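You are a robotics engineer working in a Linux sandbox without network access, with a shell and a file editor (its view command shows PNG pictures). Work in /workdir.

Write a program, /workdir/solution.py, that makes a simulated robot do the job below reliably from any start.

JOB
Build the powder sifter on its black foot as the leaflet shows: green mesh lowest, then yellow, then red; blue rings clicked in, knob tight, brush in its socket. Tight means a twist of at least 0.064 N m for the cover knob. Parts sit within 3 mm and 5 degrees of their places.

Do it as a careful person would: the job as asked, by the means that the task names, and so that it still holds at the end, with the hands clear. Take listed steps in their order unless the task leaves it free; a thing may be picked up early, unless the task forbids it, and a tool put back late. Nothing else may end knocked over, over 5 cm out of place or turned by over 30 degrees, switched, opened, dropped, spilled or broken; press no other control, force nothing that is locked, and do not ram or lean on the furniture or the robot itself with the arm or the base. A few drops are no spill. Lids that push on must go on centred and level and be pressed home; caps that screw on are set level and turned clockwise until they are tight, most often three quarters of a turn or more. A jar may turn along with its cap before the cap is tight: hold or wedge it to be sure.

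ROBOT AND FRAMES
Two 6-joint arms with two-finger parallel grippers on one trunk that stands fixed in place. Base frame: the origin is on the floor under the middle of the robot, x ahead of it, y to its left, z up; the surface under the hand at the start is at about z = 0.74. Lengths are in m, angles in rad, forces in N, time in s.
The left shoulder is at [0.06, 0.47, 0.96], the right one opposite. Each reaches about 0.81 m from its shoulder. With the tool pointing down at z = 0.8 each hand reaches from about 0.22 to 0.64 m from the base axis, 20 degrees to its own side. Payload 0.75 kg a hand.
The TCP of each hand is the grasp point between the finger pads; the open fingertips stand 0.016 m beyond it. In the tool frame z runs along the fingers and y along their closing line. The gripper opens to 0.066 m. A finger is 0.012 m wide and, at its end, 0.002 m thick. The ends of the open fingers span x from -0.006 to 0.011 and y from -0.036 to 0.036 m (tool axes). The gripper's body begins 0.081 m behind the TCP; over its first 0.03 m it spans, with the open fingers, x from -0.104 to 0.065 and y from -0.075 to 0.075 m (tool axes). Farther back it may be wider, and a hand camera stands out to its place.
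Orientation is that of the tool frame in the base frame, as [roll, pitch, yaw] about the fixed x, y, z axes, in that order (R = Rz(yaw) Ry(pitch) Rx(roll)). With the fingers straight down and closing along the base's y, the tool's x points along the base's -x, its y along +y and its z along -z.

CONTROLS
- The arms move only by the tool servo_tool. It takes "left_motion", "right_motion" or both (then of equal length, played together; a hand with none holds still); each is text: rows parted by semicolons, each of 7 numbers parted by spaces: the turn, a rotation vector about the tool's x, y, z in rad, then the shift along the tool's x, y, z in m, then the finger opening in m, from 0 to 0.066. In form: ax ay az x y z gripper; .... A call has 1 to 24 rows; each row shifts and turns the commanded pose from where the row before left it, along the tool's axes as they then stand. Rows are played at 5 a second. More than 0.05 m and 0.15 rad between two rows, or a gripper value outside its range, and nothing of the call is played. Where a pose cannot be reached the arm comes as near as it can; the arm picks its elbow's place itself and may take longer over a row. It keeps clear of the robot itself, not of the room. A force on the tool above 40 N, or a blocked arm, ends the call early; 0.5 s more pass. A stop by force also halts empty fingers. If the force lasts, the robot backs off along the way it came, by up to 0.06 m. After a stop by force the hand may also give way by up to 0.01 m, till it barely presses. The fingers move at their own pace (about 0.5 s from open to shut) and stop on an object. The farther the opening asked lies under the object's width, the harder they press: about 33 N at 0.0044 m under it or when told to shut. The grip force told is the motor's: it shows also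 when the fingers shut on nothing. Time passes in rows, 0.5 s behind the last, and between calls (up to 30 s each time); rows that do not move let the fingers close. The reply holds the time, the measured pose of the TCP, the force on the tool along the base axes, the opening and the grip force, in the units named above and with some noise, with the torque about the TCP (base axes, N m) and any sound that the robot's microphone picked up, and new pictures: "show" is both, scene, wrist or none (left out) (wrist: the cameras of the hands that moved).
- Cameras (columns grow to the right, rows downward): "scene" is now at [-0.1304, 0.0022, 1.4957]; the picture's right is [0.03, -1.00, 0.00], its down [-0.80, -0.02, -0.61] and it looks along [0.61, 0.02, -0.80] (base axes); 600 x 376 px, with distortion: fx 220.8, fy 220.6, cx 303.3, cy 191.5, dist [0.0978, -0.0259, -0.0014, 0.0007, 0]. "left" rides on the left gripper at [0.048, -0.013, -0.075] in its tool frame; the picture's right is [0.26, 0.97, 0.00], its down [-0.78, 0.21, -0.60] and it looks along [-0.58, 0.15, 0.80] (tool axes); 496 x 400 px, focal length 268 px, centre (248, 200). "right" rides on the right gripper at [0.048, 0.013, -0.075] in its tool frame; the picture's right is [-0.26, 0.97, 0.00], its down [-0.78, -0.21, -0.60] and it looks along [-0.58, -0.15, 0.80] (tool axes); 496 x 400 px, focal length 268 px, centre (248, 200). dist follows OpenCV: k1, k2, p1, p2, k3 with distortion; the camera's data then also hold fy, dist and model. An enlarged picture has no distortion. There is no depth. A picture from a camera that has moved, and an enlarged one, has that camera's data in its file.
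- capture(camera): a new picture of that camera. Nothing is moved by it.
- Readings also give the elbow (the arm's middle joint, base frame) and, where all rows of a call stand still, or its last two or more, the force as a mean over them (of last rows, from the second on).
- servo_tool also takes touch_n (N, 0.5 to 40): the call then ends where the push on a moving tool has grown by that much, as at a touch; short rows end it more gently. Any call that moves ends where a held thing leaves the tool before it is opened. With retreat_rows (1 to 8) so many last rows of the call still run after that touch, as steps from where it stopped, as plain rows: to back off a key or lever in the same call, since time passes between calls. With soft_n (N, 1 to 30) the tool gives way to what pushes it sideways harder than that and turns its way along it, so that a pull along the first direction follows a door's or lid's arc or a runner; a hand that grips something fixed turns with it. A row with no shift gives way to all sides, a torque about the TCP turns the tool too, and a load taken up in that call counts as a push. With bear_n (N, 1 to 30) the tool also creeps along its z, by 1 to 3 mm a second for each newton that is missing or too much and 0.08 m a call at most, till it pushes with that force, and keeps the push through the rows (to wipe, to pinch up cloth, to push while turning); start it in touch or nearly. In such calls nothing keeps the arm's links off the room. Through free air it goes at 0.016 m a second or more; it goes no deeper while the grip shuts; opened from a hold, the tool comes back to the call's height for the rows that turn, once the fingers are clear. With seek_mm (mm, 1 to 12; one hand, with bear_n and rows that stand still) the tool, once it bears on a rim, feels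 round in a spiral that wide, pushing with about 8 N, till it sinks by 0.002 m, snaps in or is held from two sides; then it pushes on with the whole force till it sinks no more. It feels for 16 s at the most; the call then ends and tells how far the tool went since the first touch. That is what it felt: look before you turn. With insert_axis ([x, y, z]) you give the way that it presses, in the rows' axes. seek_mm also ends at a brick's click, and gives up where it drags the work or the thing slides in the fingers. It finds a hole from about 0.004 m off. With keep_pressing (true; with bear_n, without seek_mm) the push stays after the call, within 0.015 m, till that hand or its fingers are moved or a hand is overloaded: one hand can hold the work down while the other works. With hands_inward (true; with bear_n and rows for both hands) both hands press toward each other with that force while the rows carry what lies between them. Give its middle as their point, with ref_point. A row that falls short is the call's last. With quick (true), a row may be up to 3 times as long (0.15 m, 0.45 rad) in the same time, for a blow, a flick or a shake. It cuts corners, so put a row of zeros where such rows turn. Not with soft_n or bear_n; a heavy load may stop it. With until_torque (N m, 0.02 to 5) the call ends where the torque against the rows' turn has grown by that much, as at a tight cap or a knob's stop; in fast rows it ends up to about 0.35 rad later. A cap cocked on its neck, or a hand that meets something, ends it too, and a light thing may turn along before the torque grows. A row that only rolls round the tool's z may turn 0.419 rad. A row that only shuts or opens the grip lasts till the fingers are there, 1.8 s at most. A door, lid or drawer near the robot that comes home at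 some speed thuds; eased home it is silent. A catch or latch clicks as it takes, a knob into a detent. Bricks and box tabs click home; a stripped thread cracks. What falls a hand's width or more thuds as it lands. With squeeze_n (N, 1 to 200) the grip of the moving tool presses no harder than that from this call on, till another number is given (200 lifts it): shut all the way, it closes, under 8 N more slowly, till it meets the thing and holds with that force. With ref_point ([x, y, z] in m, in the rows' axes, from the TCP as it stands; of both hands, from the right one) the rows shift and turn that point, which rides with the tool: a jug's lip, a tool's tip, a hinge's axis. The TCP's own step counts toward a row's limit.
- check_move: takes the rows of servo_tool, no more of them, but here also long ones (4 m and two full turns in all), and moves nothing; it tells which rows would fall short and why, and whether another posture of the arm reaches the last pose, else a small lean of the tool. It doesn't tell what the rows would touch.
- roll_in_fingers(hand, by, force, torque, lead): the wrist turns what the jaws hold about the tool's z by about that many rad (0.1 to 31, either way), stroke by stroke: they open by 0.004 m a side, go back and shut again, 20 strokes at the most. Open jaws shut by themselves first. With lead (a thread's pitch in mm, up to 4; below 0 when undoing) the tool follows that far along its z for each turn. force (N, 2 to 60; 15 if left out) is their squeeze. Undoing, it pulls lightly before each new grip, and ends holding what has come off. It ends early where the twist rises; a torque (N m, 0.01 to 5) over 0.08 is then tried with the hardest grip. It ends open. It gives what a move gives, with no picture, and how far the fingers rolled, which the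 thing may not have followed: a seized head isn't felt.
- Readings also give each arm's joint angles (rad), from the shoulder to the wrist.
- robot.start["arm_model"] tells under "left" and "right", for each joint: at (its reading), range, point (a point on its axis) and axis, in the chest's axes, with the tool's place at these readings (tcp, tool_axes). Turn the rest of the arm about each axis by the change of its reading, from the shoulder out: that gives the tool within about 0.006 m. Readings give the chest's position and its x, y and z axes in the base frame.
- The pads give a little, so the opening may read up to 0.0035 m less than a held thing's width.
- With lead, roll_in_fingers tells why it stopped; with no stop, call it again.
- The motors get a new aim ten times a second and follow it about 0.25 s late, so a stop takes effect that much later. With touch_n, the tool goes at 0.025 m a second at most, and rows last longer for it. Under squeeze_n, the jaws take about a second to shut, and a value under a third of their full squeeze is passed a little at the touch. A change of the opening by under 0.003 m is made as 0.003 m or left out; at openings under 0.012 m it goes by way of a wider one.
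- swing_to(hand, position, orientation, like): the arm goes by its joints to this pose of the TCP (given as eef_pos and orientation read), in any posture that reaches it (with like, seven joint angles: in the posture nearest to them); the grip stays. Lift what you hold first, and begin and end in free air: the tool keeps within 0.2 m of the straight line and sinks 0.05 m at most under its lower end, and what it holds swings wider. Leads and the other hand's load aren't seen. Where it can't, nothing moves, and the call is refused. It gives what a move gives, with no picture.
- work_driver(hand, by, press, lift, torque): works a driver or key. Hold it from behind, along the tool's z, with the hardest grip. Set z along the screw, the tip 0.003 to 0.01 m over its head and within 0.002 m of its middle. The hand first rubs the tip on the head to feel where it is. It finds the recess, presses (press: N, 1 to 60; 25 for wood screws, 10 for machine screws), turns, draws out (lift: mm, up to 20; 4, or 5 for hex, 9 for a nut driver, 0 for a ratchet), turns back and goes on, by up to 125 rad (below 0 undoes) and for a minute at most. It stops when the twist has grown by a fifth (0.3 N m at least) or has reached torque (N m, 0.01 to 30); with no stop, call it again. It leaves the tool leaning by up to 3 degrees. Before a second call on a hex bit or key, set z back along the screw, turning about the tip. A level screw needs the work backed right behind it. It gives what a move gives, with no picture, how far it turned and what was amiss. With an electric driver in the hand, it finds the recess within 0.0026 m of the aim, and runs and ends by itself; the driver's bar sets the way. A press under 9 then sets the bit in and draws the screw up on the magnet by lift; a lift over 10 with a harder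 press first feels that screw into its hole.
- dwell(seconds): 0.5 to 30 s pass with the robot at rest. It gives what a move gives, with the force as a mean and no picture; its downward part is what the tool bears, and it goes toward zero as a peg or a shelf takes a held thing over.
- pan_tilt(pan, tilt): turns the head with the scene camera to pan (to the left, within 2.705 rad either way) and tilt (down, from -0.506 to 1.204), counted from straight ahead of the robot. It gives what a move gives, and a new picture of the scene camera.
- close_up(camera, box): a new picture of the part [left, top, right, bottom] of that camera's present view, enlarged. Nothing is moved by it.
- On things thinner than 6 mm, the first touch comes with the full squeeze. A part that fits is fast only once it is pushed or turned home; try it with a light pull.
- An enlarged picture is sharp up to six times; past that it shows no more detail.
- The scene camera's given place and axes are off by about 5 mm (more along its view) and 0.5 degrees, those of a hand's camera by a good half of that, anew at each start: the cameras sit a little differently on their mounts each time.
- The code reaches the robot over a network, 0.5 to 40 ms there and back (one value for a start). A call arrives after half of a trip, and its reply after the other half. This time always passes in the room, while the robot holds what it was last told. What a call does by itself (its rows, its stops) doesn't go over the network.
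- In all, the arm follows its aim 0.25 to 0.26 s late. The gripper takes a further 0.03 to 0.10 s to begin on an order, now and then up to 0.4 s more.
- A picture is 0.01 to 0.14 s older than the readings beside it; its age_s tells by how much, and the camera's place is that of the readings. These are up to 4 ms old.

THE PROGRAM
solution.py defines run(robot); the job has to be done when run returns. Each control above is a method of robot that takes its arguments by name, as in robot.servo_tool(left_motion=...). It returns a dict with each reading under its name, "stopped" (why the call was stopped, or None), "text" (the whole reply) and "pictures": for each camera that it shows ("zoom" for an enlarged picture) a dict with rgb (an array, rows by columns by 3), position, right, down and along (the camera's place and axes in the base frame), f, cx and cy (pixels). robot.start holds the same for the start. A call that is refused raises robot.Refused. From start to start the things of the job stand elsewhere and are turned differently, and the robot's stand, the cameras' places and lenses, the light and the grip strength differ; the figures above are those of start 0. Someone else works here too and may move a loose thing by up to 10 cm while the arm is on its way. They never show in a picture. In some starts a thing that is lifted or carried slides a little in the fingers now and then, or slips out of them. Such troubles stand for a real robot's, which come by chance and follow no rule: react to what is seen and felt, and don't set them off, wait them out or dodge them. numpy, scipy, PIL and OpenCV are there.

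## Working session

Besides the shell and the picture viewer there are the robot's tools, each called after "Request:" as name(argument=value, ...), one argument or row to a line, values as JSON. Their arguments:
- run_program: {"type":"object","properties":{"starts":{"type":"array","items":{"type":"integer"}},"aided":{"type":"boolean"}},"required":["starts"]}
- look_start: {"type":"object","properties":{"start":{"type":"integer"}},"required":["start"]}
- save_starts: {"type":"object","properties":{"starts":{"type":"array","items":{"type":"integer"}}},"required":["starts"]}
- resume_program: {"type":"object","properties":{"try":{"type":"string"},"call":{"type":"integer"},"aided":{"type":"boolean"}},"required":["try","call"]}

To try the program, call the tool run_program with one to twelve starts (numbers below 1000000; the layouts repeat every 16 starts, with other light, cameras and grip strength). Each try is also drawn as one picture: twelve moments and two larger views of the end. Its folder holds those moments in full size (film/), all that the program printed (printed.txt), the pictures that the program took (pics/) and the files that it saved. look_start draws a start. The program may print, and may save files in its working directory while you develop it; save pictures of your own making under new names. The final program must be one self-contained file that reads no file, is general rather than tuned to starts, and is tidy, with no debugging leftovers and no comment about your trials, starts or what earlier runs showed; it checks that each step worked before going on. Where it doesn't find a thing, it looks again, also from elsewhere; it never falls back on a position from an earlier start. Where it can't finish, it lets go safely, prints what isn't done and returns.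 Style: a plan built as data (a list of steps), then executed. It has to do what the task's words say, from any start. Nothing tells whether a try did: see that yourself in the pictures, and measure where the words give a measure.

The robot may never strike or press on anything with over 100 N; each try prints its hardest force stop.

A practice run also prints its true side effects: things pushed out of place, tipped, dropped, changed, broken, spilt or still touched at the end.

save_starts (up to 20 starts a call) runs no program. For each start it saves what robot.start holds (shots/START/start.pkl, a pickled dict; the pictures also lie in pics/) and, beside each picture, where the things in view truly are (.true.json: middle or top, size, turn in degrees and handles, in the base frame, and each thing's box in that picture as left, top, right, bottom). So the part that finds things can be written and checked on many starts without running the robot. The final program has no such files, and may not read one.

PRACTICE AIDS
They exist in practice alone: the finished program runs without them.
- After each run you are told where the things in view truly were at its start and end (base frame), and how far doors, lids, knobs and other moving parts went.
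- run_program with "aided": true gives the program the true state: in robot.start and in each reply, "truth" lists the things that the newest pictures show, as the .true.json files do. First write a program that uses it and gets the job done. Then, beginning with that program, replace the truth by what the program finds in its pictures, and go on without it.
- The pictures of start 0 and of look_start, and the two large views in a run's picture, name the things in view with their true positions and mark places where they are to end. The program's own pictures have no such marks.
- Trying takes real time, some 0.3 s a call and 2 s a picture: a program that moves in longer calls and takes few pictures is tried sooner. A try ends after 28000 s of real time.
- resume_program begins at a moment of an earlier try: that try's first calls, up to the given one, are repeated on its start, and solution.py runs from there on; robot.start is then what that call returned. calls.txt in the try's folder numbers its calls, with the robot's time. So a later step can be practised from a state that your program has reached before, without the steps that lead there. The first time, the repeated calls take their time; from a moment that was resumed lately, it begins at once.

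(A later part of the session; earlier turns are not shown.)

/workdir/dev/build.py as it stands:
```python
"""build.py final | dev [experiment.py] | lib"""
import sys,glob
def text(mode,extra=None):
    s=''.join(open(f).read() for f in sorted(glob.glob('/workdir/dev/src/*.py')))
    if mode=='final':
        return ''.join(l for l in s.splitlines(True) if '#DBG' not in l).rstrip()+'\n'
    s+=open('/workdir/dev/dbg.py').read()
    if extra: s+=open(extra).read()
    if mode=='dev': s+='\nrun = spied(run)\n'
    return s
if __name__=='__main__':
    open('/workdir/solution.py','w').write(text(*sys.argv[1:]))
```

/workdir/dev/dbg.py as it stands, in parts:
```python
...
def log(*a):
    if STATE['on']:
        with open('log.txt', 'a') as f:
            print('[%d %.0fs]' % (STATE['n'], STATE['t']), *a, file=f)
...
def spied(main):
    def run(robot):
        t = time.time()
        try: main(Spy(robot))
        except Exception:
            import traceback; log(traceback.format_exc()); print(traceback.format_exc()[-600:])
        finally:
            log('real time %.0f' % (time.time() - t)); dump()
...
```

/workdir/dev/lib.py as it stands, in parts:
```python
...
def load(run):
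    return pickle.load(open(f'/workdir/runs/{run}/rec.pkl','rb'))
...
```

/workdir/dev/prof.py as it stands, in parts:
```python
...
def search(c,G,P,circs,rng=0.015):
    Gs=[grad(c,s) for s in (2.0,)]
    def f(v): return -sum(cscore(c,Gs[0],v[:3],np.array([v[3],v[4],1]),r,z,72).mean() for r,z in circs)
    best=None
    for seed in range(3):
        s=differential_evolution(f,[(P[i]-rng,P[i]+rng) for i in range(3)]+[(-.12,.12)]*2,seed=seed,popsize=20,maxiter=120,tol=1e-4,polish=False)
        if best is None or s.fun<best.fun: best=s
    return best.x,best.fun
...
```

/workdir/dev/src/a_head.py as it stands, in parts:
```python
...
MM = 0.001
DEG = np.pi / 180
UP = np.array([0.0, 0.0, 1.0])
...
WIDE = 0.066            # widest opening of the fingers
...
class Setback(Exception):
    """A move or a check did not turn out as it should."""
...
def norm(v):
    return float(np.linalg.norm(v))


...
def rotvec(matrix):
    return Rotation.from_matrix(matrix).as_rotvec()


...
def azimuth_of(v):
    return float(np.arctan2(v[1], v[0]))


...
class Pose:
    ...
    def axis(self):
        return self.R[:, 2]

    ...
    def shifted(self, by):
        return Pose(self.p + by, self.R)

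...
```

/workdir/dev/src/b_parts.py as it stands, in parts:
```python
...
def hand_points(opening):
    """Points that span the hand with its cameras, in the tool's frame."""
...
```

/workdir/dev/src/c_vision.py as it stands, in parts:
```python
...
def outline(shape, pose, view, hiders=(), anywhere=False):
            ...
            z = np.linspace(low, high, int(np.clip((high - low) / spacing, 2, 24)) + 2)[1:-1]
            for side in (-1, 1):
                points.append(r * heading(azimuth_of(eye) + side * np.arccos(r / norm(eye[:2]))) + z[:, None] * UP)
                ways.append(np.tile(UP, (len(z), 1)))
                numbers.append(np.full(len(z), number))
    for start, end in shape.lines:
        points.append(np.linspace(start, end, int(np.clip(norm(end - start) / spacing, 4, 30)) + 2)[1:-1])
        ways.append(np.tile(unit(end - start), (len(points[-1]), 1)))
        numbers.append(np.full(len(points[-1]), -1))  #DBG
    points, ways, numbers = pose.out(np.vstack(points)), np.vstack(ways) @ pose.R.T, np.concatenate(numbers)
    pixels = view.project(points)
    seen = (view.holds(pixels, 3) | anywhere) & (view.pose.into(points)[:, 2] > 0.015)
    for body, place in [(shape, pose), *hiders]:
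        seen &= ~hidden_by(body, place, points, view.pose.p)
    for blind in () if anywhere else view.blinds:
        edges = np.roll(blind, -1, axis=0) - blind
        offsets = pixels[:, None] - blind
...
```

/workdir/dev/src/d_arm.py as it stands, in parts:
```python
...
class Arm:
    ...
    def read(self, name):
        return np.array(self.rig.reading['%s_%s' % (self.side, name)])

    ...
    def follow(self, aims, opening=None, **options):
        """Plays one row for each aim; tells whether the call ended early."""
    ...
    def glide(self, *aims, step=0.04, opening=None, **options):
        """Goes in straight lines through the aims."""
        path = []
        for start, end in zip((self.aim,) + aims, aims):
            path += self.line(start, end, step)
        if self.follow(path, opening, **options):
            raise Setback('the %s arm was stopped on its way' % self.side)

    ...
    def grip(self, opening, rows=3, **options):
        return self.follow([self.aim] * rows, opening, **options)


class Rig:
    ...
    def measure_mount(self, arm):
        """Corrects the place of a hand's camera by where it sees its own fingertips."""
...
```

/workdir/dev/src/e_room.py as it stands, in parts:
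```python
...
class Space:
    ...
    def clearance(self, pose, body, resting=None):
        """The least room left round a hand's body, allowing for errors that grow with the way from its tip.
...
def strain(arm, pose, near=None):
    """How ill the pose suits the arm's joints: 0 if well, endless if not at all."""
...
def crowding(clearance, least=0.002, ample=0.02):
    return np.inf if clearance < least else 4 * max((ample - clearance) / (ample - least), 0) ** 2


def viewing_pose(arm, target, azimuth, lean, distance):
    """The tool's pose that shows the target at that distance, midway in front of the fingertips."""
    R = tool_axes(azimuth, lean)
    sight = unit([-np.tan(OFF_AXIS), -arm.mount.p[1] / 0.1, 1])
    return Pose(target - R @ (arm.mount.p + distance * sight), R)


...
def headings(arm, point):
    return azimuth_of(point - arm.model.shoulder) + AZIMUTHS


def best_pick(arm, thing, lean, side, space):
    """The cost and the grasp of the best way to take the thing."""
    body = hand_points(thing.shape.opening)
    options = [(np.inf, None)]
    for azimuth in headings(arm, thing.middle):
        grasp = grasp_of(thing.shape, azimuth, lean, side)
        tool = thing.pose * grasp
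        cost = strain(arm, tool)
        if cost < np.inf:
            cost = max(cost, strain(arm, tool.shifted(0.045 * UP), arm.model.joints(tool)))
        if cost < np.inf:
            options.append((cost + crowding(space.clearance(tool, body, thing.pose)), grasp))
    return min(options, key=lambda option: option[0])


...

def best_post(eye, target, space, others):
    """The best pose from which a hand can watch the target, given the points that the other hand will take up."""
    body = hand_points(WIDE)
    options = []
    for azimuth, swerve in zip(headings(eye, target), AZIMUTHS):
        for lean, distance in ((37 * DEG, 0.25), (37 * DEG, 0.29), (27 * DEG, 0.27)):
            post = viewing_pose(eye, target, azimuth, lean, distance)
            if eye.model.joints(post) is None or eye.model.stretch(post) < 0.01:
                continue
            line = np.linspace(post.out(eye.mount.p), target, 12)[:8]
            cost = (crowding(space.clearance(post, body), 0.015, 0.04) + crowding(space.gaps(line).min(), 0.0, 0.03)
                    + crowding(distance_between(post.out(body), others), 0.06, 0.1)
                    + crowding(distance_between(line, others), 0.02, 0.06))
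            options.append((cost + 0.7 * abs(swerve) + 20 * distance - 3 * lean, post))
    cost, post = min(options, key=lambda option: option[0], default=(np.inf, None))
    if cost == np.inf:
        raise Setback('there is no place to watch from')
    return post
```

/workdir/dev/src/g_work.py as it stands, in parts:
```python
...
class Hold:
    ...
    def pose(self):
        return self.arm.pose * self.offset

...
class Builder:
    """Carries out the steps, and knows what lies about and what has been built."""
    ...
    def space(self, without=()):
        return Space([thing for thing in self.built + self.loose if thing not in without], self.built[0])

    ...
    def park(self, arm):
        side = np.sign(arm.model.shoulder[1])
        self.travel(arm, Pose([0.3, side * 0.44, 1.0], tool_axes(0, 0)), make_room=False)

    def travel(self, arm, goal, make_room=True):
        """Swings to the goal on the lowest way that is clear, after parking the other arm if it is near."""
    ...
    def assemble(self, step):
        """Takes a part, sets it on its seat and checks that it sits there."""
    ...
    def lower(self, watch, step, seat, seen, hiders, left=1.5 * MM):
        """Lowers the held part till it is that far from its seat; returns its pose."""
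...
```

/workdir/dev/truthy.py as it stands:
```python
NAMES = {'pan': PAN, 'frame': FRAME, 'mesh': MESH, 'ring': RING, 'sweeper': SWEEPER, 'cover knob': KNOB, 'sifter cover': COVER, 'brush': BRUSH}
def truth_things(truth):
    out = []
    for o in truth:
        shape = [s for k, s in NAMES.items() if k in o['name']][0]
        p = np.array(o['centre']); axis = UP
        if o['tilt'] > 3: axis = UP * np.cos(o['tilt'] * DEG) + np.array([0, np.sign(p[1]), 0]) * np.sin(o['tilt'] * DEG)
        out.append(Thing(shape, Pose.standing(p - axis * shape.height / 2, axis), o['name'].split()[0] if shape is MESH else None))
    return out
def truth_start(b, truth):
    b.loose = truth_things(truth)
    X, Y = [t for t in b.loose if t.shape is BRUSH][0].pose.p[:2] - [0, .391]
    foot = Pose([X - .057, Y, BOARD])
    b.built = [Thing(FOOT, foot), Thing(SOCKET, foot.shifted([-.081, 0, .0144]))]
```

View /workdir/start0/pics/000_scene.png

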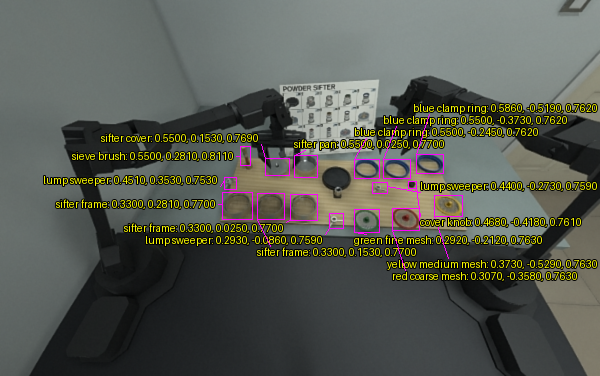

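```bash
cd /workdir/dev; sed -i 's/numbers.append(np.full(len(points\[-1\]), -1))  #DBG/numbers.append(np.full(len(points[-1]), -1))/' src/c_vision.py
cat > x4_body.py <<'EOF'

def click_in(self, watch, step, seat, seen, hiders):
    arm = self.hold.arm
    seen = self.lower(watch, step, seat, seen, hiders, 5 * MM)
    for k in range(9):
        arm.follow([arm.aim.shifted(-2.5 * MM * UP)] + [arm.aim.shifted(-2.5 * MM * UP)] * 2)
        log('   press', k, 'z', (arm.pose.p - arm.aim.p) * 1e3, arm.pose.p, arm.read('wrist_force'), arm.read('ft_torque'), arm.width, self.rig.reading['stopped'])
        try:
            seen = watch.see(step.shape, seen, 0.004, 2 * DEG, hiders)
            log('      seen', (seen.p - seat.p) * 1e3, seen.axis[:2] / DEG)
        except Setback as e: log(e)
        if self.rig.reading['stopped']: break
    arm.glide(arm.aim.shifted(UP * max(0, arm.pose.p[2] - arm.aim.p[2] - 0.006)))
    arm.grip(step.shape.thickness + 12 * MM)
Builder.click_in = click_in

def run(robot):
    b = Builder(robot)
    truth_start(b, robot.start['truth'])
    for arm in b.arms.values():
        b.park(arm)
        b.rig.measure_mount(arm)
    for step in PLAN[:5]:
        log('STEP', step.name)
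        b.assemble(step)
EOF
cat truthy.py x4_body.py > x4.py; python build.py dev x4.py; python - <<'EOF'
import pickle
st=pickle.load(open('/workdir/shots/6/start.pkl','rb')); print([k for k in st])
import json; T=json.load(open('/workdir/shots/6/pics/000_scene.true.json')); print(len(T), T[0] if isinstance(T,list) else T.keys())
EOF
```

```text
['stopped', 'text', 't', 'left_eef_pos', 'left_orientation', 'left_wrist_force', 'left_ft_torque', 'left_width', 'left_grip_force', 'left_joint angles', 'left_elbow', 'right_eef_pos', 'right_orientation', 'right_wrist_force', 'right_ft_torque', 'right_width', 'right_grip_force', 'right_joint angles', 'right_elbow', 'chest position', 'chest axes', 'head pan, tilt', 'pictures', 'arm_model']
2 dict_keys(['time_s', 'things'])
```

Request:
run_program(
  starts=[6,1],
  aided=true,
)

```text
start 6: the program ran to its end; ended at 30 s after 32 calls; force stops 0; side effects: none; picture: runs/010_start6/film.png
truly, at the start (base frame, m): sifter pan middle [0.55, 0.125, 0.77], turned -90.0 degrees; sifter frame middle [0.303, 0.089, 0.77], turned 139.0 degrees; green fine mesh middle [0.278, -0.106, 0.763], turned -12.0 degrees; lump sweeper middle [0.44, 0.182, 0.759], turned -90.0 degrees; sifter frame middle [0.33, 0.253, 0.77], turned -90.0 degrees; yellow medium mesh middle [0.372, -0.438, 0.763], turned 10.0 degrees; lump sweeper middle [0.467, 0.415, 0.759], turned -177.0 degrees; sifter frame middle [0.339, 0.41, 0.77], turned 127.0 degrees; red coarse mesh middle [0.316, -0.252, 0.763], turned 91.0 degrees; lump sweeper middle [0.392, -0.134, 0.759], turned -32.0 degrees; sifter cover middle [0.558, 0.292, 0.769], turned 8.0 degrees; sieve brush middle [0.55, 0.381, 0.811], turned -90.0 degrees; blue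 clamp ring middle [0.55, -0.145, 0.762], turned -90.0 degrees; blue clamp ring middle [0.55, -0.273, 0.762], turned -90.0 degrees; blue clamp ring middle [0.526, -0.466, 0.76], turned 6.0 degrees; cover knob middle [0.431, -0.316, 0.761], turned 48.0 degrees
truly, at the end (base frame, m): sifter pan middle [0.491, -0.01, 0.784], turned -119.0 degrees; sifter frame middle [0.303, 0.089, 0.77], turned 139.0 degrees; green fine mesh middle [0.278, -0.106, 0.763], turned -12.0 degrees; lump sweeper middle [0.44, 0.182, 0.759], turned -90.0 degrees; sifter frame middle [0.33, 0.253, 0.77], turned -90.0 degrees; yellow medium mesh middle [0.372, -0.438, 0.763], turned 10.0 degrees; lump sweeper middle [0.467, 0.415, 0.759], turned -177.0 degrees; sifter frame middle [0.339, 0.41, 0.77], turned 127.0 degrees; red coarse mesh middle [0.316, -0.252, 0.763], turned 91.0 degrees; lump sweeper middle [0.392, -0.134, 0.759], turned -32.0 degrees; sifter cover middle [0.558, 0.292, 0.769], turned 8.0 degrees; sieve brush middle [0.55, 0.381, 0.811], turned -90.0 degrees; blue clamp ring middle [0.55, -0.145, 0.762], turned -90.0 degrees; blue clamp ring middle [0.55, -0.273, 0.762], turned -90.0 degrees; blue clamp ring middle [0.526, -0.466, 0.76], turned 6.0 degrees; cover knob middle [0.431, -0.316, 0.761], turned 48.0 degrees
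un
    b.assemble(step)
    ~~~~~~~~~~^^^^^^
  File "solution.py", line 1029, in assemble
    self.pick(arm, thing, pick)
    ~~~~~~~~~^^^^^^^^^^^^^^^^^^
  File "solution.py", line 958, in pick
    self.travel(arm, viewing_pose(arm, thing.middle, azimuth, lean, 0.15 + shape.radius + shape.height / 3))
    ~~~~~~~~~~~^^^^^^^^^^^^^^^^^^^^^^^^^^^^^^^^^^^^^^^^^^^^^^^^^^^^^^^^^^^^^^^^^^^^^^^^^^^^^^^^^^^^^^^^^^^^^
  File "solution.py", line 886, in travel
    aim = arm.against_sag(goal)
  File "solution.py", line 536, in against_sag
    raise Setback('out of reach')
<run_path>.Setback: out of reach

start 1: the program ran to its end; ended at 29 s after 32 calls; force stops 0; side effects: none; picture: runs/010_start1/film.png
truly, at the start (base frame, m): sifter pan middle [0.6, 0.125, 0.77], turned -90.0 degrees; sifter frame middle [0.363, 0.079, 0.77], turned 94.0 degrees; green fine mesh middle [0.336, -0.057, 0.763], turned 53.0 degrees; lump sweeper middle [0.491, 0.168, 0.759], turned -102.0 degrees; sifter frame middle [0.333, 0.249, 0.77], turned 8.0 degrees; yellow medium mesh middle [0.436, -0.424, 0.763], turned 28.0 degrees; lump sweeper middle [0.494, 0.409, 0.759], turned -117.0 degrees; sifter frame middle [0.38, 0.381, 0.77], turned -90.0 degrees; red coarse mesh middle [0.345, -0.251, 0.763], turned 87.0 degrees; lump sweeper middle [0.318, -0.362, 0.759], turned 119.0 degrees; sifter cover middle [0.545, 0.29, 0.769], turned -98.0 degrees; sieve brush middle [0.6, 0.381, 0.811], turned -90.0 degrees; blue clamp ring middle [0.6, -0.145, 0.762], turned -90.0 degrees; blue clamp ring middle [0.6, -0.273, 0.762], turned -90.0 degrees; blue clamp ring middle [0.609, -0.436, 0.762], turned -109.0 degrees; cover knob middle [0.488, -0.112, 0.761], turned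 -92.0 degrees
truly, at the end (base frame, m): sifter pan middle [0.538, -0.009, 0.784], turned -90.0 degrees; sifter frame middle [0.363, 0.079, 0.77], turned 93.0 degrees; green fine mesh middle [0.336, -0.057, 0.763], turned 53.0 degrees; lump sweeper middle [0.491, 0.168, 0.759], turned -102.0 degrees; sifter frame middle [0.333, 0.249, 0.77], turned 8.0 degrees; yellow medium mesh middle [0.436, -0.424, 0.763], turned 28.0 degrees; lump sweeper middle [0.494, 0.409, 0.759], turned -117.0 degrees; sifter frame middle [0.38, 0.381, 0.77], turned -90.0 degrees; red coarse mesh middle [0.345, -0.251, 0.763], turned 87.0 degrees; lump sweeper middle [0.318, -0.362, 0.759], turned 119.0 degrees; sifter cover middle [0.545, 0.29, 0.769], turned -99.0 degrees; sieve brush middle [0.6, 0.381, 0.811], turned -90.0 degrees; blue clamp ring middle [0.6, -0.145, 0.762], turned -90.0 degrees; blue clamp ring middle [0.6, -0.273, 0.762], turned -90.0 degrees; blue clamp ring middle [0.609, -0.436, 0.762], turned -109.0 degrees; cover knob middle [0.488, -0.112, 0.761], turned -92.0 degrees
un
    b.assemble(step)
    ~~~~~~~~~~^^^^^^
  File "solution.py", line 1029, in assemble
    self.pick(arm, thing, pick)
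    ~~~~~~~~~^^^^^^^^^^^^^^^^^^
  File "solution.py", line 958, in pick
    self.travel(arm, viewing_pose(arm, thing.middle, azimuth, lean, 0.15 + shape.radius + shape.height / 3))
    ~~~~~~~~~~~^^^^^^^^^^^^^^^^^^^^^^^^^^^^^^^^^^^^^^^^^^^^^^^^^^^^^^^^^^^^^^^^^^^^^^^^^^^^^^^^^^^^^^^^^^^^^
  File "solution.py", line 886, in travel
    aim = arm.against_sag(goal)
  File "solution.py", line 536, in against_sag
    raise Setback('out of reach')
<run_path>.Setback: out of reach
```

```bash
cd /workdir/runs; cat 010_start6/log.txt | cut -c1-220; grep -v fit# 010_start1/log.txt | cut -c1-200 | head -40
```

```text
[0 0s]    travel left 1 clear 167 wanted 25
[2 1s]    fit#0 v0 fingertips p [0.3014 0.4384 1.0012] d [-0.9 -0.6  0.6] ax [-0.4  0.1] sc 0.91 n 110 err 0.17 0.20
[2 1s] mount left [ 0.9327 -0.5591 -0.5939] 0.9067097313567437
[2 1s]    travel right 1 clear 143 wanted 25
[4 3s]    fit#1 v1 fingertips p [ 0.3021 -0.4387  1.0008] d [-0.8  0.1 -0.1] ax [-0.1 -0. ] sc 0.92 n 110 err 0.17 0.20
[4 3s] mount right [0.7854 0.1122 0.0654] 0.9154542910576643
[4 3s] STEP pan
[4 3s] choice 0.6924421952528322
[4 3s] plan left lean 22 [0.55  0.125 0.752]
[4 3s]    travel left 1 clear 89 wanted 25
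[7 6s]    fit#2 v2 pan p [0.5472 0.1279 0.7497] d [ 0.4 -0.9  0.1] ax [1.1 0.8] sc 0.65 n 332 err 0.16 0.16
[7 6s]    fit#3 v2 pan p [0.5411 0.1265 0.7246] d [  9.3   0.5 -12.1] ax [0.8 1. ] sc 0.25 n 320 err 0.48 0.38
[7 6s]    fit#4 v2 pan p [0.5376 0.093  0.7451] d [3.7 2.9 9.3] ax [-3.1 -0.4] sc 0.14 n 276 err 0.39 0.48
[10 9s]    fit#5 v3 pan p [0.5509 0.1275 0.7526] d [2.1 0.5 1.3] ax [0.9 1. ] sc 0.73 n 140 err 0.31 0.29
[10 9s]    fit#6 v3 pan p [0.5509 0.1275 0.7526] d [8.4 9.3 1.6] ax [0.9 1. ] sc 0.73 n 140 err 0.31 0.29
[10 9s]    fit#7 v3 pan p [0.5509 0.1275 0.7526] d [-5.  -8.3  0.4] ax [0.9 1. ] sc 0.73 n 140 err 0.31 0.29
[10 9s]    miss [ 0.8811  2.8908 -3.09  ] q [ 0.592  0.73   1.325 -0.23   0.754  0.644]
[12 10s]    fit#8 v4 pan p [0.5511 0.1275 0.7522] d [ 1.   0.9 -0.2] ax [0.9 0.9] sc 0.71 n 131 err 0.32 0.30
[12 10s]    fit#9 v4 pan p [0.551  0.1275 0.7522] d [8.3 8.6 1.5] ax [0.9 0.9] sc 0.71 n 131 err 0.32 0.30
[12 10s]    miss [ 0.7508 -0.3621  0.0946] q [ 0.586  0.735  1.325 -0.229  0.757  0.641]
[14 13s]    at grasp [-0.1625  0.8536  0.0104] [ 0.  -0.1  2.8]
[15 14s]    width 0.0015
[16 16s]    travel left 1 clear 16 wanted 12
[17 16s]    travel right 1 clear 116 wanted 25
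[19 18s]    fit#10 v5 foot p [ 0.4915 -0.0066  0.7554] d [-0.1 -0.5  0.9] ax [-1.4 -0.2] sc 0.56 n 565 err 0.24 0.13
[19 18s]    fit#11 v5 foot p [ 0.5334 -0.0285  0.7678] d [5.5 0.4 4.7] ax [-4.2 -7.4] sc 0.15 n 584 err 0.50 0.32
[19 18s]    fit#12 v5 foot p [ 0.4836 -0.0142  0.7488] d [ 8.5  2.4 17.9] ax [-9.7 -6.9] sc 0.22 n 502 err 0.55 0.33
[20 18s]    fit#13 v6 foot p [ 0.4926 -0.0112  0.7517] d [-0.6  0.2  0.9] ax [0.1 0.1] sc 0.56 n 587 err 0.16 0.09
[22 20s]    fit#14 v7 pan p [ 0.4965 -0.0141  0.811 ] d [ 0.5 -0.1 -0.2] ax [-0.9 -0.1] sc 0.52 n 341 err 0.27 0.16
[22 20s]    fit#15 v7 pan p [0.4653 0.0061 0.8037] d [-7.   5.2  0.9] ax [ 1.9 -3.3] sc 0.17 n 286 err 0.78 0.38
[22 20s]    fit#16 v7 pan p [ 0.4915 -0.0204  0.7807] d [ 3.8  0.9 -6.1] ax [-0.3  0.6] sc 0.26 n 339 err 0.57 0.26
[22 20s]    gap [ -3.527    4.137  -32.2986] tilt [-0.8581 -0.0541] q [ 0.777  0.904  0.876 -0.049  0.976  0.131]
[24 22s]    fit#17 v8 pan p [ 0.4947 -0.0107  0.7894] d [-0.3 -0.2 -0.1] ax [-0.2  0.2] sc 0.63 n 361 err 0.15 0.09
[24 22s]    gap [ -1.6984   0.6714 -10.7008] tilt [-0.2296  0.2339] q [ 0.768  0.918  0.927 -0.035  0.918  0.122]
[26 24s]    fit#18 v9 pan p [ 0.4933 -0.0101  0.779 ] d [0.  0.2 0.3] ax [-0.1  0.2] sc 0.61 n 359 err 0.16 0.10
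[26 24s]    gap [-0.3198  0.0839 -0.2974] tilt [-0.1475  0.211 ] q [ 0.77   0.925  0.946 -0.037  0.89   0.133]
[28 25s]    fit#19 v10 pan p [ 0.4941 -0.0104  0.7708] d [ 0.1 -0.2  0.1] ax [-0.1  0.6] sc 0.57 n 361 err 0.16 0.10
[28 25s]    lowered [ 1.1291 -0.4033  4.374 ] [-0.1278  0.5872] [-2.   3.3  6.5]
[30 28s]    travel left 1 clear 32 wanted 25
[32 30s]    fit#20 v11 pan p [ 0.4938 -0.01    0.7659] d [ 0.8 -0.  -0.5] ax [0.  0.1] sc 0.58 n 311 err 0.21 0.12
[32 30s] SEATED pan [ 0.7976 -0.0362 -0.5164] [0.0407 0.0747]
[32 30s] STEP frame
[32 30s] choice 0.5784266307230276
[32 30s] plan right lean 22 [0.303  0.089  0.7515]
[32 30s] Traceback (most recent call last):
  File "solution.py", line 1135, in run
    try: main(Spy(robot))
         ~~~~^^^^^^^^^^^^
  File "solution.py", line 1179, in run
    b.assemble(step)
    ~~~~~~~~~~^^^^^^
  File "solution.py", line 1029, in assemble
    self.pick(arm, thing, pick)
    ~~~~~~~~~^^^^^^^^^^^^^^^^^^
  File "solution.py", line 958, in pick
    self.travel(arm, viewing_pose(arm, thing.middle, azimuth, lean, 0.15 + shape.radius + shape.height / 3))
    ~~~~~~~~~~~^^^^^^^^^^^^^^^^^^^^^^^^^^^^^^^^^^^^^^^^^^^^^^^^^^^^^^^^^^^^^^^^^^^^^^^^^^^^^^^^^^^^^^^^^^^^^
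  File "solution.py", line 886, in travel
    aim = arm.against_sag(goal)
  File "solution.py", line 536, in against_sag
    raise Setback('out of reach')
<run_path>.Setback: out of reach

[32 30s] real time 58
[0 0s]    travel left 1 clear 188 wanted 25
[2 1s] mount left [ 0.6001 -0.4912 -4.253 ] 0.8946979935482042
[2 1s]    travel right 1 clear 223 wanted 25
[4 3s] mount right [ 0.0334 -3.6892  2.5024] 0.8969710372664792
[4 3s] STEP pan
[4 3s] choice 0.9424777960769379
[4 3s] plan left lean 36 [0.6   0.125 0.752]
[4 3s]    travel left 1 clear 95 wanted 25
[10 9s]    miss [ 2.1524 -0.0434 -2.0328] q [ 0.422  0.883  1.119  0.387  0.595 -0.572]
[12 11s]    miss [-0.0619  1.5042  0.409 ] q [ 0.421  0.901  1.091  0.394  0.614 -0.567]
[14 13s]    at grasp [ 0.536  -0.5098 -0.7337] [ 1.5 -0.6  3.3]
[15 15s]    width 0.0027
[16 16s]    travel left 1 clear 12 wanted 9
[17 17s]    travel right 1 clear 118 wanted 25
[22 21s]    gap [ -2.4006   5.8841 -35.7651] tilt [-2.4713  0.2864] q [ 0.691  0.927  0.92   0.091  0.668 -0.148]
[24 22s]    gap [ -1.9246   4.5548 -11.7173] tilt [-0.893   0.0964] q [ 0.686  0.972  0.908  0.117  0.66  -0.162]
[26 24s]    gap [ 0.4051 -0.89   -0.1709] tilt [ 0.2353 -0.0287] q [ 0.677  0.979  0.93   0.143  0.648 -0.185]
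[28 25s]    lowered [-0.3752  1.3565  1.3734] [ 0.3454 -0.0756] [ 1.9 -0.6  2.9]
[30 28s]    travel left 1 clear 23 wanted 20
[32 29s] SEATED pan [-0.5646  1.2464  0.208 ] [-0.0315 -0.0177]
[32 29s] STEP frame
[32 29s] choice 0.874250244853863
[32 29s] plan right lean 30 [0.363  0.079  0.7515]
[32 29s] Traceback (most recent call last):
  File "solution.py", line 1135, in run
    try: main(Spy(robot))
         ~~~~^^^^^^^^^^^^
  File "solution.py", line 1179, in run
    b.assemble(step)
    ~~~~~~~~~~^^^^^^
  File "solution.py", line 1029, in assemble
    self.pick(arm, thing, pick)
    ~~~~~~~~~^^^^^^^^^^^^^^^^^^
  File "solution.py", line 958, in pick
    self.travel(arm, viewing_pose(arm, thing.middle, azimuth, lean, 0.15 + shape.radius + shape.height / 3))
    ~~~~~~~~~~~^^^^^^^^^^^^^^^^^^^^^^^^^^^^^^^^^^^^^^^^^^^^^^^^^^^^^^^^^^^^^^^^^^^^^^^^^^^^^^^^^^^^^^^^^^^^^
  File "solution.py", line 886, in travel
    aim = arm.against_sag(goal)
  File "solution.py", line 536, in against_sag
    raise Setback('out of reach')
```

```bash
cd /workdir/dev; python - <<'EOF'
import re
p='src/e_room.py'; s=open(p).read()
s=s.replace('''def best_post(''','''def best_view(arm, thing, tool, space):
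    """The pose from which a hand looks at a thing before it takes it with the tool at that pose."""
    body = hand_points(WIDE)
    distance = 0.15 + thing.shape.radius + thing.shape.height / 3
    options = []
    for azimuth in headings(arm, thing.middle):
        for lean in np.arange(0, 55, 8) * DEG:
            pose = viewing_pose(arm, thing.middle, azimuth, lean, distance)
            cost = strain(arm, pose)
            if cost < np.inf:
                cost += 3 * norm(rotvec(tool.R.T @ pose.R)) + 4 * max(lean - 25 * DEG, 0)
                options.append((cost + crowding(space.clearance(pose, body), 0.01, 0.03), pose))
    cost, pose = min(options, key=lambda option: option[0], default=(np.inf, None))
    if cost == np.inf:
        raise Setback('there is no place to look at the %s from' % thing.shape.name)
    return pose


def best_post(''')
open(p,'w').write(s)
p='src/g_work.py'; s=open(p).read()
s=s.replace('''        tool = thing.pose * grasp
        lean = min(np.arccos(-grasp.R[2, 2]), 25 * DEG)
        azimuth = azimuth_of(np.cross(tool.R[:, 1], UP))
        self.travel(arm, viewing_pose(arm, thing.middle, azimuth, lean, 0.15 + shape.radius + shape.height / 3))
''','''        self.travel(arm, best_view(arm, thing, thing.pose * grasp, self.space()))
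''')
open(p,'w').write(s)
EOF
sed -i "s/print(traceback.format_exc()\[-600:\])/print(traceback.format_exc()[-120:])/" dbg.py
cat truthy.py x4_body.py > x4.py; python build.py dev x4.py
```

```text
(no output)
```

Request:
run_program(
  starts=[6,1],
  aided=true,
)

```text
start 6: the program ran to its end; ended at 149 s after 160 calls; force stops 0; side effects: sifter sweeper2 is still touched; picture: runs/011_start6/film.png
truly, at the start (base frame, m): sifter pan middle [0.55, 0.125, 0.77], turned -90.0 degrees; sifter frame middle [0.303, 0.089, 0.77], turned 139.0 degrees; green fine mesh middle [0.278, -0.106, 0.763], turned -12.0 degrees; lump sweeper middle [0.44, 0.182, 0.759], turned -90.0 degrees; sifter frame middle [0.33, 0.253, 0.77], turned -90.0 degrees; yellow medium mesh middle [0.372, -0.438, 0.763], turned 10.0 degrees; lump sweeper middle [0.467, 0.415, 0.759], turned -177.0 degrees; sifter frame middle [0.339, 0.41, 0.77], turned 127.0 degrees; red coarse mesh middle [0.316, -0.252, 0.763], turned 91.0 degrees; lump sweeper middle [0.392, -0.134, 0.759], turned -32.0 degrees; sifter cover middle [0.558, 0.292, 0.769], turned 8.0 degrees; sieve brush middle [0.55, 0.381, 0.811], turned -90.0 degrees; blue clamp ring middle [0.55, -0.145, 0.762], turned -90.0 degrees; blue clamp ring middle [0.55, -0.273, 0.762], turned -90.0 degrees; blue clamp ring middle [0.526, -0.466, 0.76], turned 6.0 degrees; cover knob middle [0.431, -0.316, 0.761], turned 48.0 degrees
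truly, at the end (base frame, m): sifter pan middle [0.49, -0.009, 0.784], turned -120.0 degrees; sifter frame middle [0.491, -0.009, 0.814], turned -166.0 degrees; green fine mesh middle [0.492, -0.008, 0.831], turned 76.0 degrees; lump sweeper middle [0.44, 0.182, 0.759], turned -90.0 degrees; sifter frame middle [0.33, 0.253, 0.77], turned -90.0 degrees; yellow medium mesh middle [0.372, -0.438, 0.763], turned 10.0 degrees; lump sweeper middle [0.467, 0.415, 0.759], turned -177.0 degrees; sifter frame middle [0.339, 0.41, 0.77], turned 127.0 degrees; red coarse mesh middle [0.316, -0.252, 0.763], turned 91.0 degrees; lump sweeper middle [0.493, 0.003, 0.891], turned 71.0 degrees; sifter cover middle [0.558, 0.292, 0.769], turned 8.0 degrees; sieve brush middle [0.55, 0.381, 0.811], turned -90.0 degrees; blue clamp ring middle [0.55, -0.145, 0.762], turned -90.0 degrees; blue clamp ring middle [0.55, -0.273, 0.762], turned -90.0 degrees; blue clamp ring middle [0.491, -0.009, 0.835], turned 151.0 degrees; cover knob middle [0.431, -0.316, 0.761], turned 48.0 degrees
ck('the %s is not seen where it should be' % shape.name)
<run_path>.Setback: the sweeper is not seen where it should be

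start 1: the program ran to its end; ended at 69 s after 70 calls; force stops 0; side effects: none; picture: runs/011_start1/film.png
truly, at the start (base frame, m): sifter pan middle [0.6, 0.125, 0.77], turned -90.0 degrees; sifter frame middle [0.363, 0.079, 0.77], turned 94.0 degrees; green fine mesh middle [0.336, -0.057, 0.763], turned 53.0 degrees; lump sweeper middle [0.491, 0.168, 0.759], turned -102.0 degrees; sifter frame middle [0.333, 0.249, 0.77], turned 8.0 degrees; yellow medium mesh middle [0.436, -0.424, 0.763], turned 28.0 degrees; lump sweeper middle [0.494, 0.409, 0.759], turned -117.0 degrees; sifter frame middle [0.38, 0.381, 0.77], turned -90.0 degrees; red coarse mesh middle [0.345, -0.251, 0.763], turned 87.0 degrees; lump sweeper middle [0.318, -0.362, 0.759], turned 119.0 degrees; sifter cover middle [0.545, 0.29, 0.769], turned -98.0 degrees; sieve brush middle [0.6, 0.381, 0.811], turned -90.0 degrees; blue clamp ring middle [0.6, -0.145, 0.762], turned -90.0 degrees; blue clamp ring middle [0.6, -0.273, 0.762], turned -90.0 degrees; blue clamp ring middle [0.609, -0.436, 0.762], turned -109.0 degrees; cover knob middle [0.488, -0.112, 0.761], turned -92.0 degrees
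truly, at the end (base frame, m): sifter pan middle [0.539, -0.011, 0.784], turned -90.0 degrees; sifter frame middle [0.539, -0.011, 0.814], turned 134.0 degrees; green fine mesh middle [0.397, -0.072, 0.763], turned 54.0 degrees; lump sweeper middle [0.491, 0.168, 0.759], turned -102.0 degrees; sifter frame middle [0.333, 0.249, 0.77], turned 8.0 degrees; yellow medium mesh middle [0.436, -0.424, 0.763], turned 28.0 degrees; lump sweeper middle [0.494, 0.409, 0.759], turned -117.0 degrees; sifter frame middle [0.38, 0.381, 0.77], turned -90.0 degrees; red coarse mesh middle [0.345, -0.251, 0.763], turned 87.0 degrees; lump sweeper middle [0.318, -0.362, 0.759], turned 119.0 degrees; sifter cover middle [0.545, 0.29, 0.769], turned -99.0 degrees; sieve brush middle [0.6, 0.381, 0.811], turned -90.0 degrees; blue clamp ring middle [0.6, -0.145, 0.762], turned -90.0 degrees; blue clamp ring middle [0.6, -0.273, 0.762], turned -90.0 degrees; blue clamp ring middle [0.609, -0.436, 0.762], turned -109.0 degrees; sifter parts board middle [0.49, -0.01, 0.757], turned -90.0 degrees
 in sight
    raise Setback('the %s is not where it was' % shape.name)
<run_path>.Setback: the mesh is not where it was
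```

```bash
cd /workdir/runs; cat > ../dev/lg.py <<'EOF'
"""lg.py RUN [from_call [to_call]] : the log with only the best fit of each view"""
import sys,re
L=open(f'/workdir/runs/{sys.argv[1]}/log.txt').read().split('\n')
a=int(sys.argv[2]) if len(sys.argv)>2 else 0; b=int(sys.argv[3]) if len(sys.argv)>3 else 10**9
out=[];last=None;n=0
for l in L:
    m=re.match(r'\[(\d+) ',l)
    if m: n=int(m.group(1))
    if not a<=n<=b: continue
    l=re.sub(r'\s+',' ',l).replace('[ ','[').replace(' ]',']')
    l=re.sub(r'(-?\d+\.\d\d)\d+(?=[ \]])',lambda m:m.group(0) if abs(float(m.group(0)))<1.0 and 'fit#' in l else m.group(1),l)
    f=re.search(r'fit#\d+ (v\d+ \w+).* sc ([\d.]+) n (\d+)',l)
    if f:
        s=float(f.group(2))*int(f.group(3))**.5
        if last and last[0]==f.group(1):
            if s>last[1]: out[-1]=l; last=(f.group(1),s)
            continue
        last=(f.group(1),s)
    else: last=None
    out.append(l)
print('\n'.join(x[:230] for x in out))
EOF
python ../dev/lg.py 011_start6 33
```

```text
[36 34s] fit#20 v12 frame p [0.3029 0.0991 0.7565] d [-2.3 0.5 3.5] ax [-1.6 -1.5] sc 0.51 n 553 err 0.16 0.13
[39 37s] fit#22 v13 frame p [0.3011 0.0977 0.7551] d [-0.6 0.1 0.1] ax [-1.8 -1.4] sc 0.53 n 347 err 0.26 0.24
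[39 37s] miss [-1.21 -4.63 -6.18] q [1.29 0.89 0.98 -0.42 1.22 1.67]
[41 39s] fit#24 v14 frame p [0.3008 0.0977 0.7553] d [-0.3 -0. 0.2] ax [-1.7 -1.4] sc 0.53 n 312 err 0.26 0.22
[41 39s] miss [-0.32 0.06 0.04] q [1.29 0.89 1.00 -0.43 1.22 1.67]
[43 41s] at grasp [-0.17 0.39 -0.16] [-0.2 2. 3.6]
[44 43s] width 0.0053
[45 44s] travel right 2 clear 16 wanted 12
[47 47s] travel left 1 clear 124 wanted 25
[50 50s] fit#27 v15 pan p [0.4905 -0.0095 0.7686] d [-0.9 1.9 1.1] ax [1.3 1.] sc 0.61 n 302 err 0.27 0.16
[51 50s] fit#30 v16 pan p [0.493 -0.01 0.7664] d [-0. 0. 0.] ax [-0. -0.] sc 0.66 n 314 err 0.19 0.12
[53 52s] fit#31 v17 frame p [0.5008 -0.0142 0.838] d [1.9 -4. -1.4] ax [1.1 0.9] sc 0.55 n 488 err 0.26 0.12
[53 52s] gap [-7.82 4.18 -31.61] tilt [1.09 0.93] q [0.73 0.85 0.89 0.03 1.01 -0.09]
[55 54s] fit#34 v18 frame p [0.4948 -0.0076 0.8119] d [0.2 0. -0.2] ax [-0. -0.1] sc 0.63 n 548 err 0.14 0.07
[55 54s] gap [-1.75 -2.43 -5.53] tilt [-0.00 -0.10] q [0.74 0.85 0.99 0.03 0.88 -0.07]
[57 56s] fit#35 v19 frame p [0.4929 -0.0095 0.8076] d [0.2 -0.1 0.6] ax [-0.2 -0.1] sc 0.63 n 550 err 0.14 0.07
[57 56s] gap [0.05 -0.46 -1.20] tilt [-0.15 -0.13] q [0.74 0.84 1.02 0.03 0.86 -0.08]
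[59 57s] fit#36 v20 frame p [0.4941 -0.0087 0.8028] d [0.2 -0.1 -0.6] ax [-0.6 -0.4] sc 0.63 n 553 err 0.13 0.07
[59 57s] lowered [1.07 1.27 7.37] [-0.61 -0.42] [1.2 0.8 1.7]
[61 59s] travel right 1 clear 36 wanted 25
[63 61s] fit#37 v21 frame p [0.493 -0.01 0.7953] d [0. -0. -0.1] ax [-0. -0.] sc 0.63 n 552 err 0.17 0.08
[63 61s] SEATED frame [0.00 -0.04 -0.14] [-0.04 -0.02]
[63 61s] STEP green mesh
[63 61s] choice 0.5759586531581287
[63 61s] plan right lean 22 [0.27 -0.10 0.75]
[63 61s] travel right 1 clear 67 wanted 25
[66 64s] fit#39 v22 mesh p [0.2796 -0.0978 0.7517] d [-1.7 1.5 2.5] ax [-1.6 -1.5] sc 0.61 n 388 err 0.22 0.21
[69 67s] fit#42 v23 mesh p [0.2768 -0.0982 0.7519] d [0.1 0.6 1.] ax [-1.4 -1.5] sc 0.55 n 312 err 0.12 0.20
[69 67s] miss [-2.96 -4.09 -3.83] q [1.21 0.57 1.68 -0.43 1.02 2.19]
[71 69s] fit#44 v24 mesh p [0.2766 -0.0985 0.7519] d [-0.1 -0.3 -0.] ax [-1.4 -1.5] sc 0.56 n 301 err 0.12 0.20
[71 69s] miss [0.23 0.07 0.04] q [1.21 0.57 1.69 -0.43 1.02 2.19]
[73 71s] at grasp [-0.90 -0.86 -0.31] [-0.3 0.5 2.8]
[74 73s] width 0.0105
[75 74s] travel right 1 clear 27 wanted 23
[76 76s] travel left 1 clear 108 wanted 25
[78 77s] fit#46 v25 frame p [0.4924 -0.0111 0.7957] d [0.4 -0.6 0.1] ax [-0. 0.1] sc 0.55 n 517 err 0.32 0.14
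[79 77s] fit#49 v26 frame p [0.4943 -0.0106 0.7965] d [1. -0. 0.2] ax [-0.2 0.1] sc 0.63 n 557 err 0.18 0.08
[81 79s] fit#50 v27 mesh p [0.4883 -0.0135 0.868] d [0.4 -2.5 -1.6] ax [2. 0.2] sc 0.59 n 369 err 0.38 0.16
[81 79s] gap [4.70 3.47 -31.58] tilt [2.02 0.21] q [0.83 0.78 0.94 -0.00 1.02 0.01]
[83 81s] fit#53 v28 mesh p [0.4949 -0.0081 0.8474] d [-0.6 -0.4 -0.1] ax [-0.4 -0.4] sc 0.55 n 434 err 0.22 0.10
[83 81s] gap [-1.93 -1.89 -10.95] tilt [-0.35 -0.40] q [0.83 0.81 0.97 -0.04 0.93 0.04]
[85 83s] fit#54 v29 mesh p [0.4934 -0.0101 0.8359] d [0.3 -0. 0.1] ax [0. -0.2] sc 0.52 n 436 err 0.24 0.11
[85 83s] gap [-0.39 0.06 0.51] tilt [0.01 -0.16] q [0.83 0.82 0.99 -0.03 0.91 0.03]
[87 84s] fit#55 v30 mesh p [0.4939 -0.0101 0.8218] d [0.1 -0.3 -0.1] ax [-0.1 -0.2] sc 0.41 n 323 err 0.37 0.17
[87 84s] lowered [0.85 -0.10 1.39] [-0.06 -0.16] [1.9 0.8 4.1]
[89 87s] travel right 1 clear 16 wanted 12
[91 88s] fit#56 v31 mesh p [0.4944 -0.0095 0.819] d [-0.2 -0.9 -0.3] ax [0.1 -0.1] sc 0.55 n 280 err 0.46 0.16
[91 88s] SEATED mesh [1.36 0.45 -1.38] [0.09 -0.09]
[91 88s] STEP ring
[91 88s] choice 0.663643565640135
[91 88s] plan right lean 22 [0.52 -0.46 0.75]
[91 88s] travel right 1 clear 30 wanted 25
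[94 92s] fit#58 v32 ring p [0.5305 -0.4659 0.7513] d [0.3 -0.1 0.1] ax [-1.6 -12.7] sc 0.54 n 575 err 0.18 0.15
[97 95s] fit#59 v33 ring p [0.528 -0.4624 0.7523] d [0.2 1.3 3.2] ax [-1.4 -13.2] sc 0.56 n 320 err 0.27 0.26
[97 95s] miss [-4.95 3.43 -1.69] q [0.05 0.49 1.80 -0.22 0.82 1.77]
[99 96s] fit#60 v34 ring p [0.5278 -0.4626 0.7522] d [-0.2 -1.2 0.4] ax [-1.4 -13.2] sc 0.56 n 297 err 0.26 0.24
[99 96s] miss [-0.99 0.25 -0.77] q [0.06 0.48 1.81 -0.20 0.82 1.76]
[101 99s] at grasp [1.17 0.23 0.41] [1.4 -0.3 3.3]
[102 100s] width 0.0077
[103 101s] travel right 1 clear 15 wanted 11
[104 104s] travel left 1 clear 124 wanted 25
[106 104s] fit#61 v35 frame p [0.4931 -0.0086 0.7939] d [0.9 0.4 0.2] ax [0.2 -0.2] sc 0.49 n 379 err 0.26 0.16
[107 104s] fit#64 v36 frame p [0.4917 -0.0097 0.7952] d [0.1 0.2 0.5] ax [0.1 -0.] sc 0.57 n 396 err 0.17 0.10
[109 106s] fit#65 v37 ring p [0.4945 -0.0089 0.8681] d [0.6 1.1 -0.] ax [0.2 2.5] sc 0.59 n 547 err 0.23 0.11
[109 106s] gap [-1.48 -1.06 -31.71] tilt [0.19 2.49] q [0.74 0.83 0.85 0.03 1.06 -0.08]
[111 108s] fit#68 v38 ring p [0.492 -0.013 0.8384] d [0.7 -6.4 2.1] ax [-0.6 6.] sc 0.58 n 574 err 0.14 0.08
[111 108s] gap [1.01 2.95 -2.04] tilt [-0.57 5.96] q [0.73 0.82 0.97 0.07 0.92 -0.10]
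[113 110s] fit#70 v39 ring p [0.4935 -0.0083 0.8396] d [0. 0.6 -0.2] ax [-0.1 0.1] sc 0.58 n 564 err 0.14 0.07
[113 110s] gap [-0.52 -1.73 -3.18] tilt [-0.14 0.14] q [0.70 0.79 1.07 0.19 0.79 -0.18]
[115 111s] fit#71 v40 ring p [0.4929 -0.0104 0.8357] d [0.3 0.3 -0.] ax [-0. 0.2] sc 0.59 n 564 err 0.14 0.07
[115 111s] gap [0.14 0.40 0.73] tilt [-0.01 0.15] q [0.70 0.79 1.08 0.21 0.78 -0.20]
[117 112s] fit#72 v41 ring p [0.4936 -0.0098 0.8344] d [-0.1 0.1 -0.1] ax [-0.3 -0.1] sc 0.56 n 564 err 0.14 0.07
[117 112s] lowered [0.61 0.18 9.25] [-0.33 -0.11] [1.1 1.7 3.5]
[118 114s] press 0 z [-1.08 -1.21 -5.73] [0.52 -0.03 0.85] [0.6 1.7 2.9] [-0.21 0.12 0.07] 0.00 None
[119 114s] fit#73 v42 ring p [0.4937 -0.0099 0.8314] d [0.8 -1.1 -1.2] ax [-0.3 -0.] sc 0.57 n 565 err 0.13 0.07
[119 114s] seen [0.74 0.12 6.25] [-0.25 -0.02]
[120 115s] press 1 z [-1.18 -1.31 -5.43] [0.52 -0.03 0.85] [2.1 0.9 3.1] [-0.21 0.12 0.07] 0.00 None
[121 115s] fit#74 v43 ring p [0.4937 -0.01 0.829] d [0.7 -1.1 -0.5] ax [-0.3 -0.] sc 0.56 n 566 err 0.14 0.08
[121 115s] seen [0.69 0.03 3.94] [-0.25 -0.01]
[122 116s] press 2 z [-1.18 -1.21 -5.73] [0.52 -0.03 0.85] [0.5 0.7 4.7] [-0.21 0.16 0.07] 0.00 None
[123 116s] fit#75 v44 ring p [0.4936 -0.0098 0.8265] d [0.6 -0.9 -0.8] ax [-0.1 -0.] sc 0.55 n 568 err 0.14 0.08
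[123 116s] seen [0.61 0.17 1.39] [-0.09 -0.04]
[124 117s] press 3 z [-0.88 -0.71 -3.43] [0.52 -0.03 0.85] [-3. -1.6 5.7] [-0.15 0.18 0.04] 0.00 None
[125 117s] fit#76 v45 ring p [0.4937 -0.0095 0.8265] d [0.1 0.4 0.] ax [0.2 -0.3] sc 0.56 n 566 err 0.14 0.08
[125 117s] seen [0.69 0.53 1.44] [0.16 -0.28]
[126 119s] press 4 z [-0.38 0.28 -1.23] [0.52 -0.03 0.85] [1.5 1. 7.6] [-0.15 0.2 0.14] 0.00 None
[127 119s] fit#77 v46 ring p [0.4939 -0.0093 0.8268] d [0.2 0.1 0.2] ax [0.6 -0.7] sc 0.56 n 566 err 0.14 0.07
[127 119s] seen [0.85 0.65 1.67] [0.55 -0.65]
[128 120s] press 5 z [-0.08 0.78 1.16] [0.52 -0.03 0.85] [0.8 0.3 8.5] [-0.15 0.17 0.15] 0.00 None
[129 120s] fit#78 v47 ring p [0.494 -0.0089 0.8269] d [0.2 0.4 0.1] ax [0.7 -0.8] sc 0.56 n 565 err 0.14 0.07
[129 120s] seen [1.04 1.06 1.79] [0.69 -0.82]
[130 121s] press 6 z [0.31 0.98 2.86] [0.52 -0.03 0.85] [0.9 1. 11.5] [-0.14 0.22 0.12] 0.00 None
[131 121s] fit#79 v48 ring p [0.4944 -0.0085 0.8268] d [0.4 0.4 -0.1] ax [1.6 -1.2] sc 0.55 n 564 err 0.14 0.07
[131 121s] seen [1.43 1.46 1.68] [1.56 -1.17]
[132 122s] press 7 z [0.51 1.18 5.36] [0.52 -0.03 0.85] [0.1 -0.4 12.3] [-0.19 0.25 0.13] 0.00 None
[133 122s] fit#80 v49 ring p [0.4947 -0.0084 0.8268] d [0.3 0.1 -0.] ax [1.6 -1.2] sc 0.55 n 564 err 0.14 0.07
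[133 122s] seen [1.74 1.59 1.66] [1.60 -1.22]
[134 124s] press 8 z [1.81 1.18 7.76] [0.52 -0.03 0.85] [-3.2 -4. 12.9] [-0.18 0.24 0.14] 0.00 None
[135 124s] fit#81 v50 ring p [0.4959 -0.0084 0.8275] d [-0.3 0.1 0.] ax [2.6 -1.3] sc 0.55 n 560 err 0.14 0.07
[135 124s] seen [2.87 1.63 2.43] [2.59 -1.32]
[138 128s] travel right 1 clear -2 wanted -5
[140 129s] fit#82 v51 ring p [0.4944 -0.0096 0.8266] d [-0. 0.5 0.7] ax [-0.1 0.] sc 0.61 n 564 err 0.17 0.08
[140 129s] SEATED ring [1.35 0.44 1.45] [-0.11 0.04]
[140 129s] STEP sweeper
[140 129s] choice 0.7180394173286522
[140 129s] plan right lean 22 [0.39 -0.13 0.75]
[140 129s] travel right 1 clear 61 wanted 25
[143 133s] fit#83 v52 sweeper p [0.3872 -0.1227 0.7532] d [-1.2 5. 7.8] ax [-2.1 -0.5] sc 0.63 n 208 err 0.39 0.47
[146 135s] fit#86 v53 sweeper p [0.3853 -0.1228 0.753] d [-0.2 0.5 0.] ax [-2. -0.6] sc 0.63 n 343 err 0.13 0.21
[146 135s] miss [-2.41 -3.66 -4.94] q [0.98 0.70 1.43 -0.42 1.13 2.14]
[148 137s] fit#89 v54 sweeper p [0.385 -0.1227 0.753] d [-0.3 0.1 0.] ax [-1.9 -0.7] sc 0.64 n 341 err 0.13 0.21
[148 137s] miss [-0.58 1.72 1.90] q [0.97 0.71 1.44 -0.42 1.13 2.15]
[150 139s] fit#92 v55 sweeper p [0.3853 -0.1229 0.7531] d [0.1 0.2 -0.3] ax [-1.9 -0.7] sc 0.65 n 343 err 0.13 0.21
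[150 139s] miss [0.38 -1.53 -0.58] q [0.98 0.70 1.45 -0.41 1.12 2.14]
[152 141s] at grasp [-1.05 0.67 -0.30] [-0.2 0.4 2.9]
[153 143s] width 0.0195
[154 144s] travel right 1 clear 27 wanted 22
[155 146s] travel left 1 clear 104 wanted 25
[157 147s] fit#96 v56 mesh p [0.4951 -0.0135 0.8204] d [0.6 -2.7 -1.4] ax [-0. -0.6] sc 0.53 n 130 err 1.40 0.47
[158 147s] fit#98 v57 mesh p [0.4934 -0.0082 0.822] d [-0.6 1.5 1.7] ax [-0.2 0.8] sc 0.52 n 189 err 0.72 0.21
[160 149s] fit#99 v58 sweeper p [0.4879 -0.0054 0.8608] d [0.8 -4.2 -2.4] ax [3.2 -2.] sc 0.22 n 130 err 2.25 1.53
[160 149s] Traceback (most recent call last):
 File "solution.py", line 1150, in run
 try: main(Spy(robot))
 ~~~~^^^^^^^^^^^^
 File "solution.py", line 1194, in run
 b.assemble(step)
 ~~~~~~~~~~^^^^^^
 File "solution.py", line 1053, in assemble
 seen = self.line_up(watch, step, seat, hiders)
 File "solution.py", line 1013, in line_up
 seen = watch.see(hold.shape, seen, reach, tilt, hiders)
 File "solution.py", line 875, in see
 raise Setback('the %s is not seen where it should be' % shape.name)
<run_path>.Setback: the sweeper is not seen where it should be

[160 149s] real time 305
```

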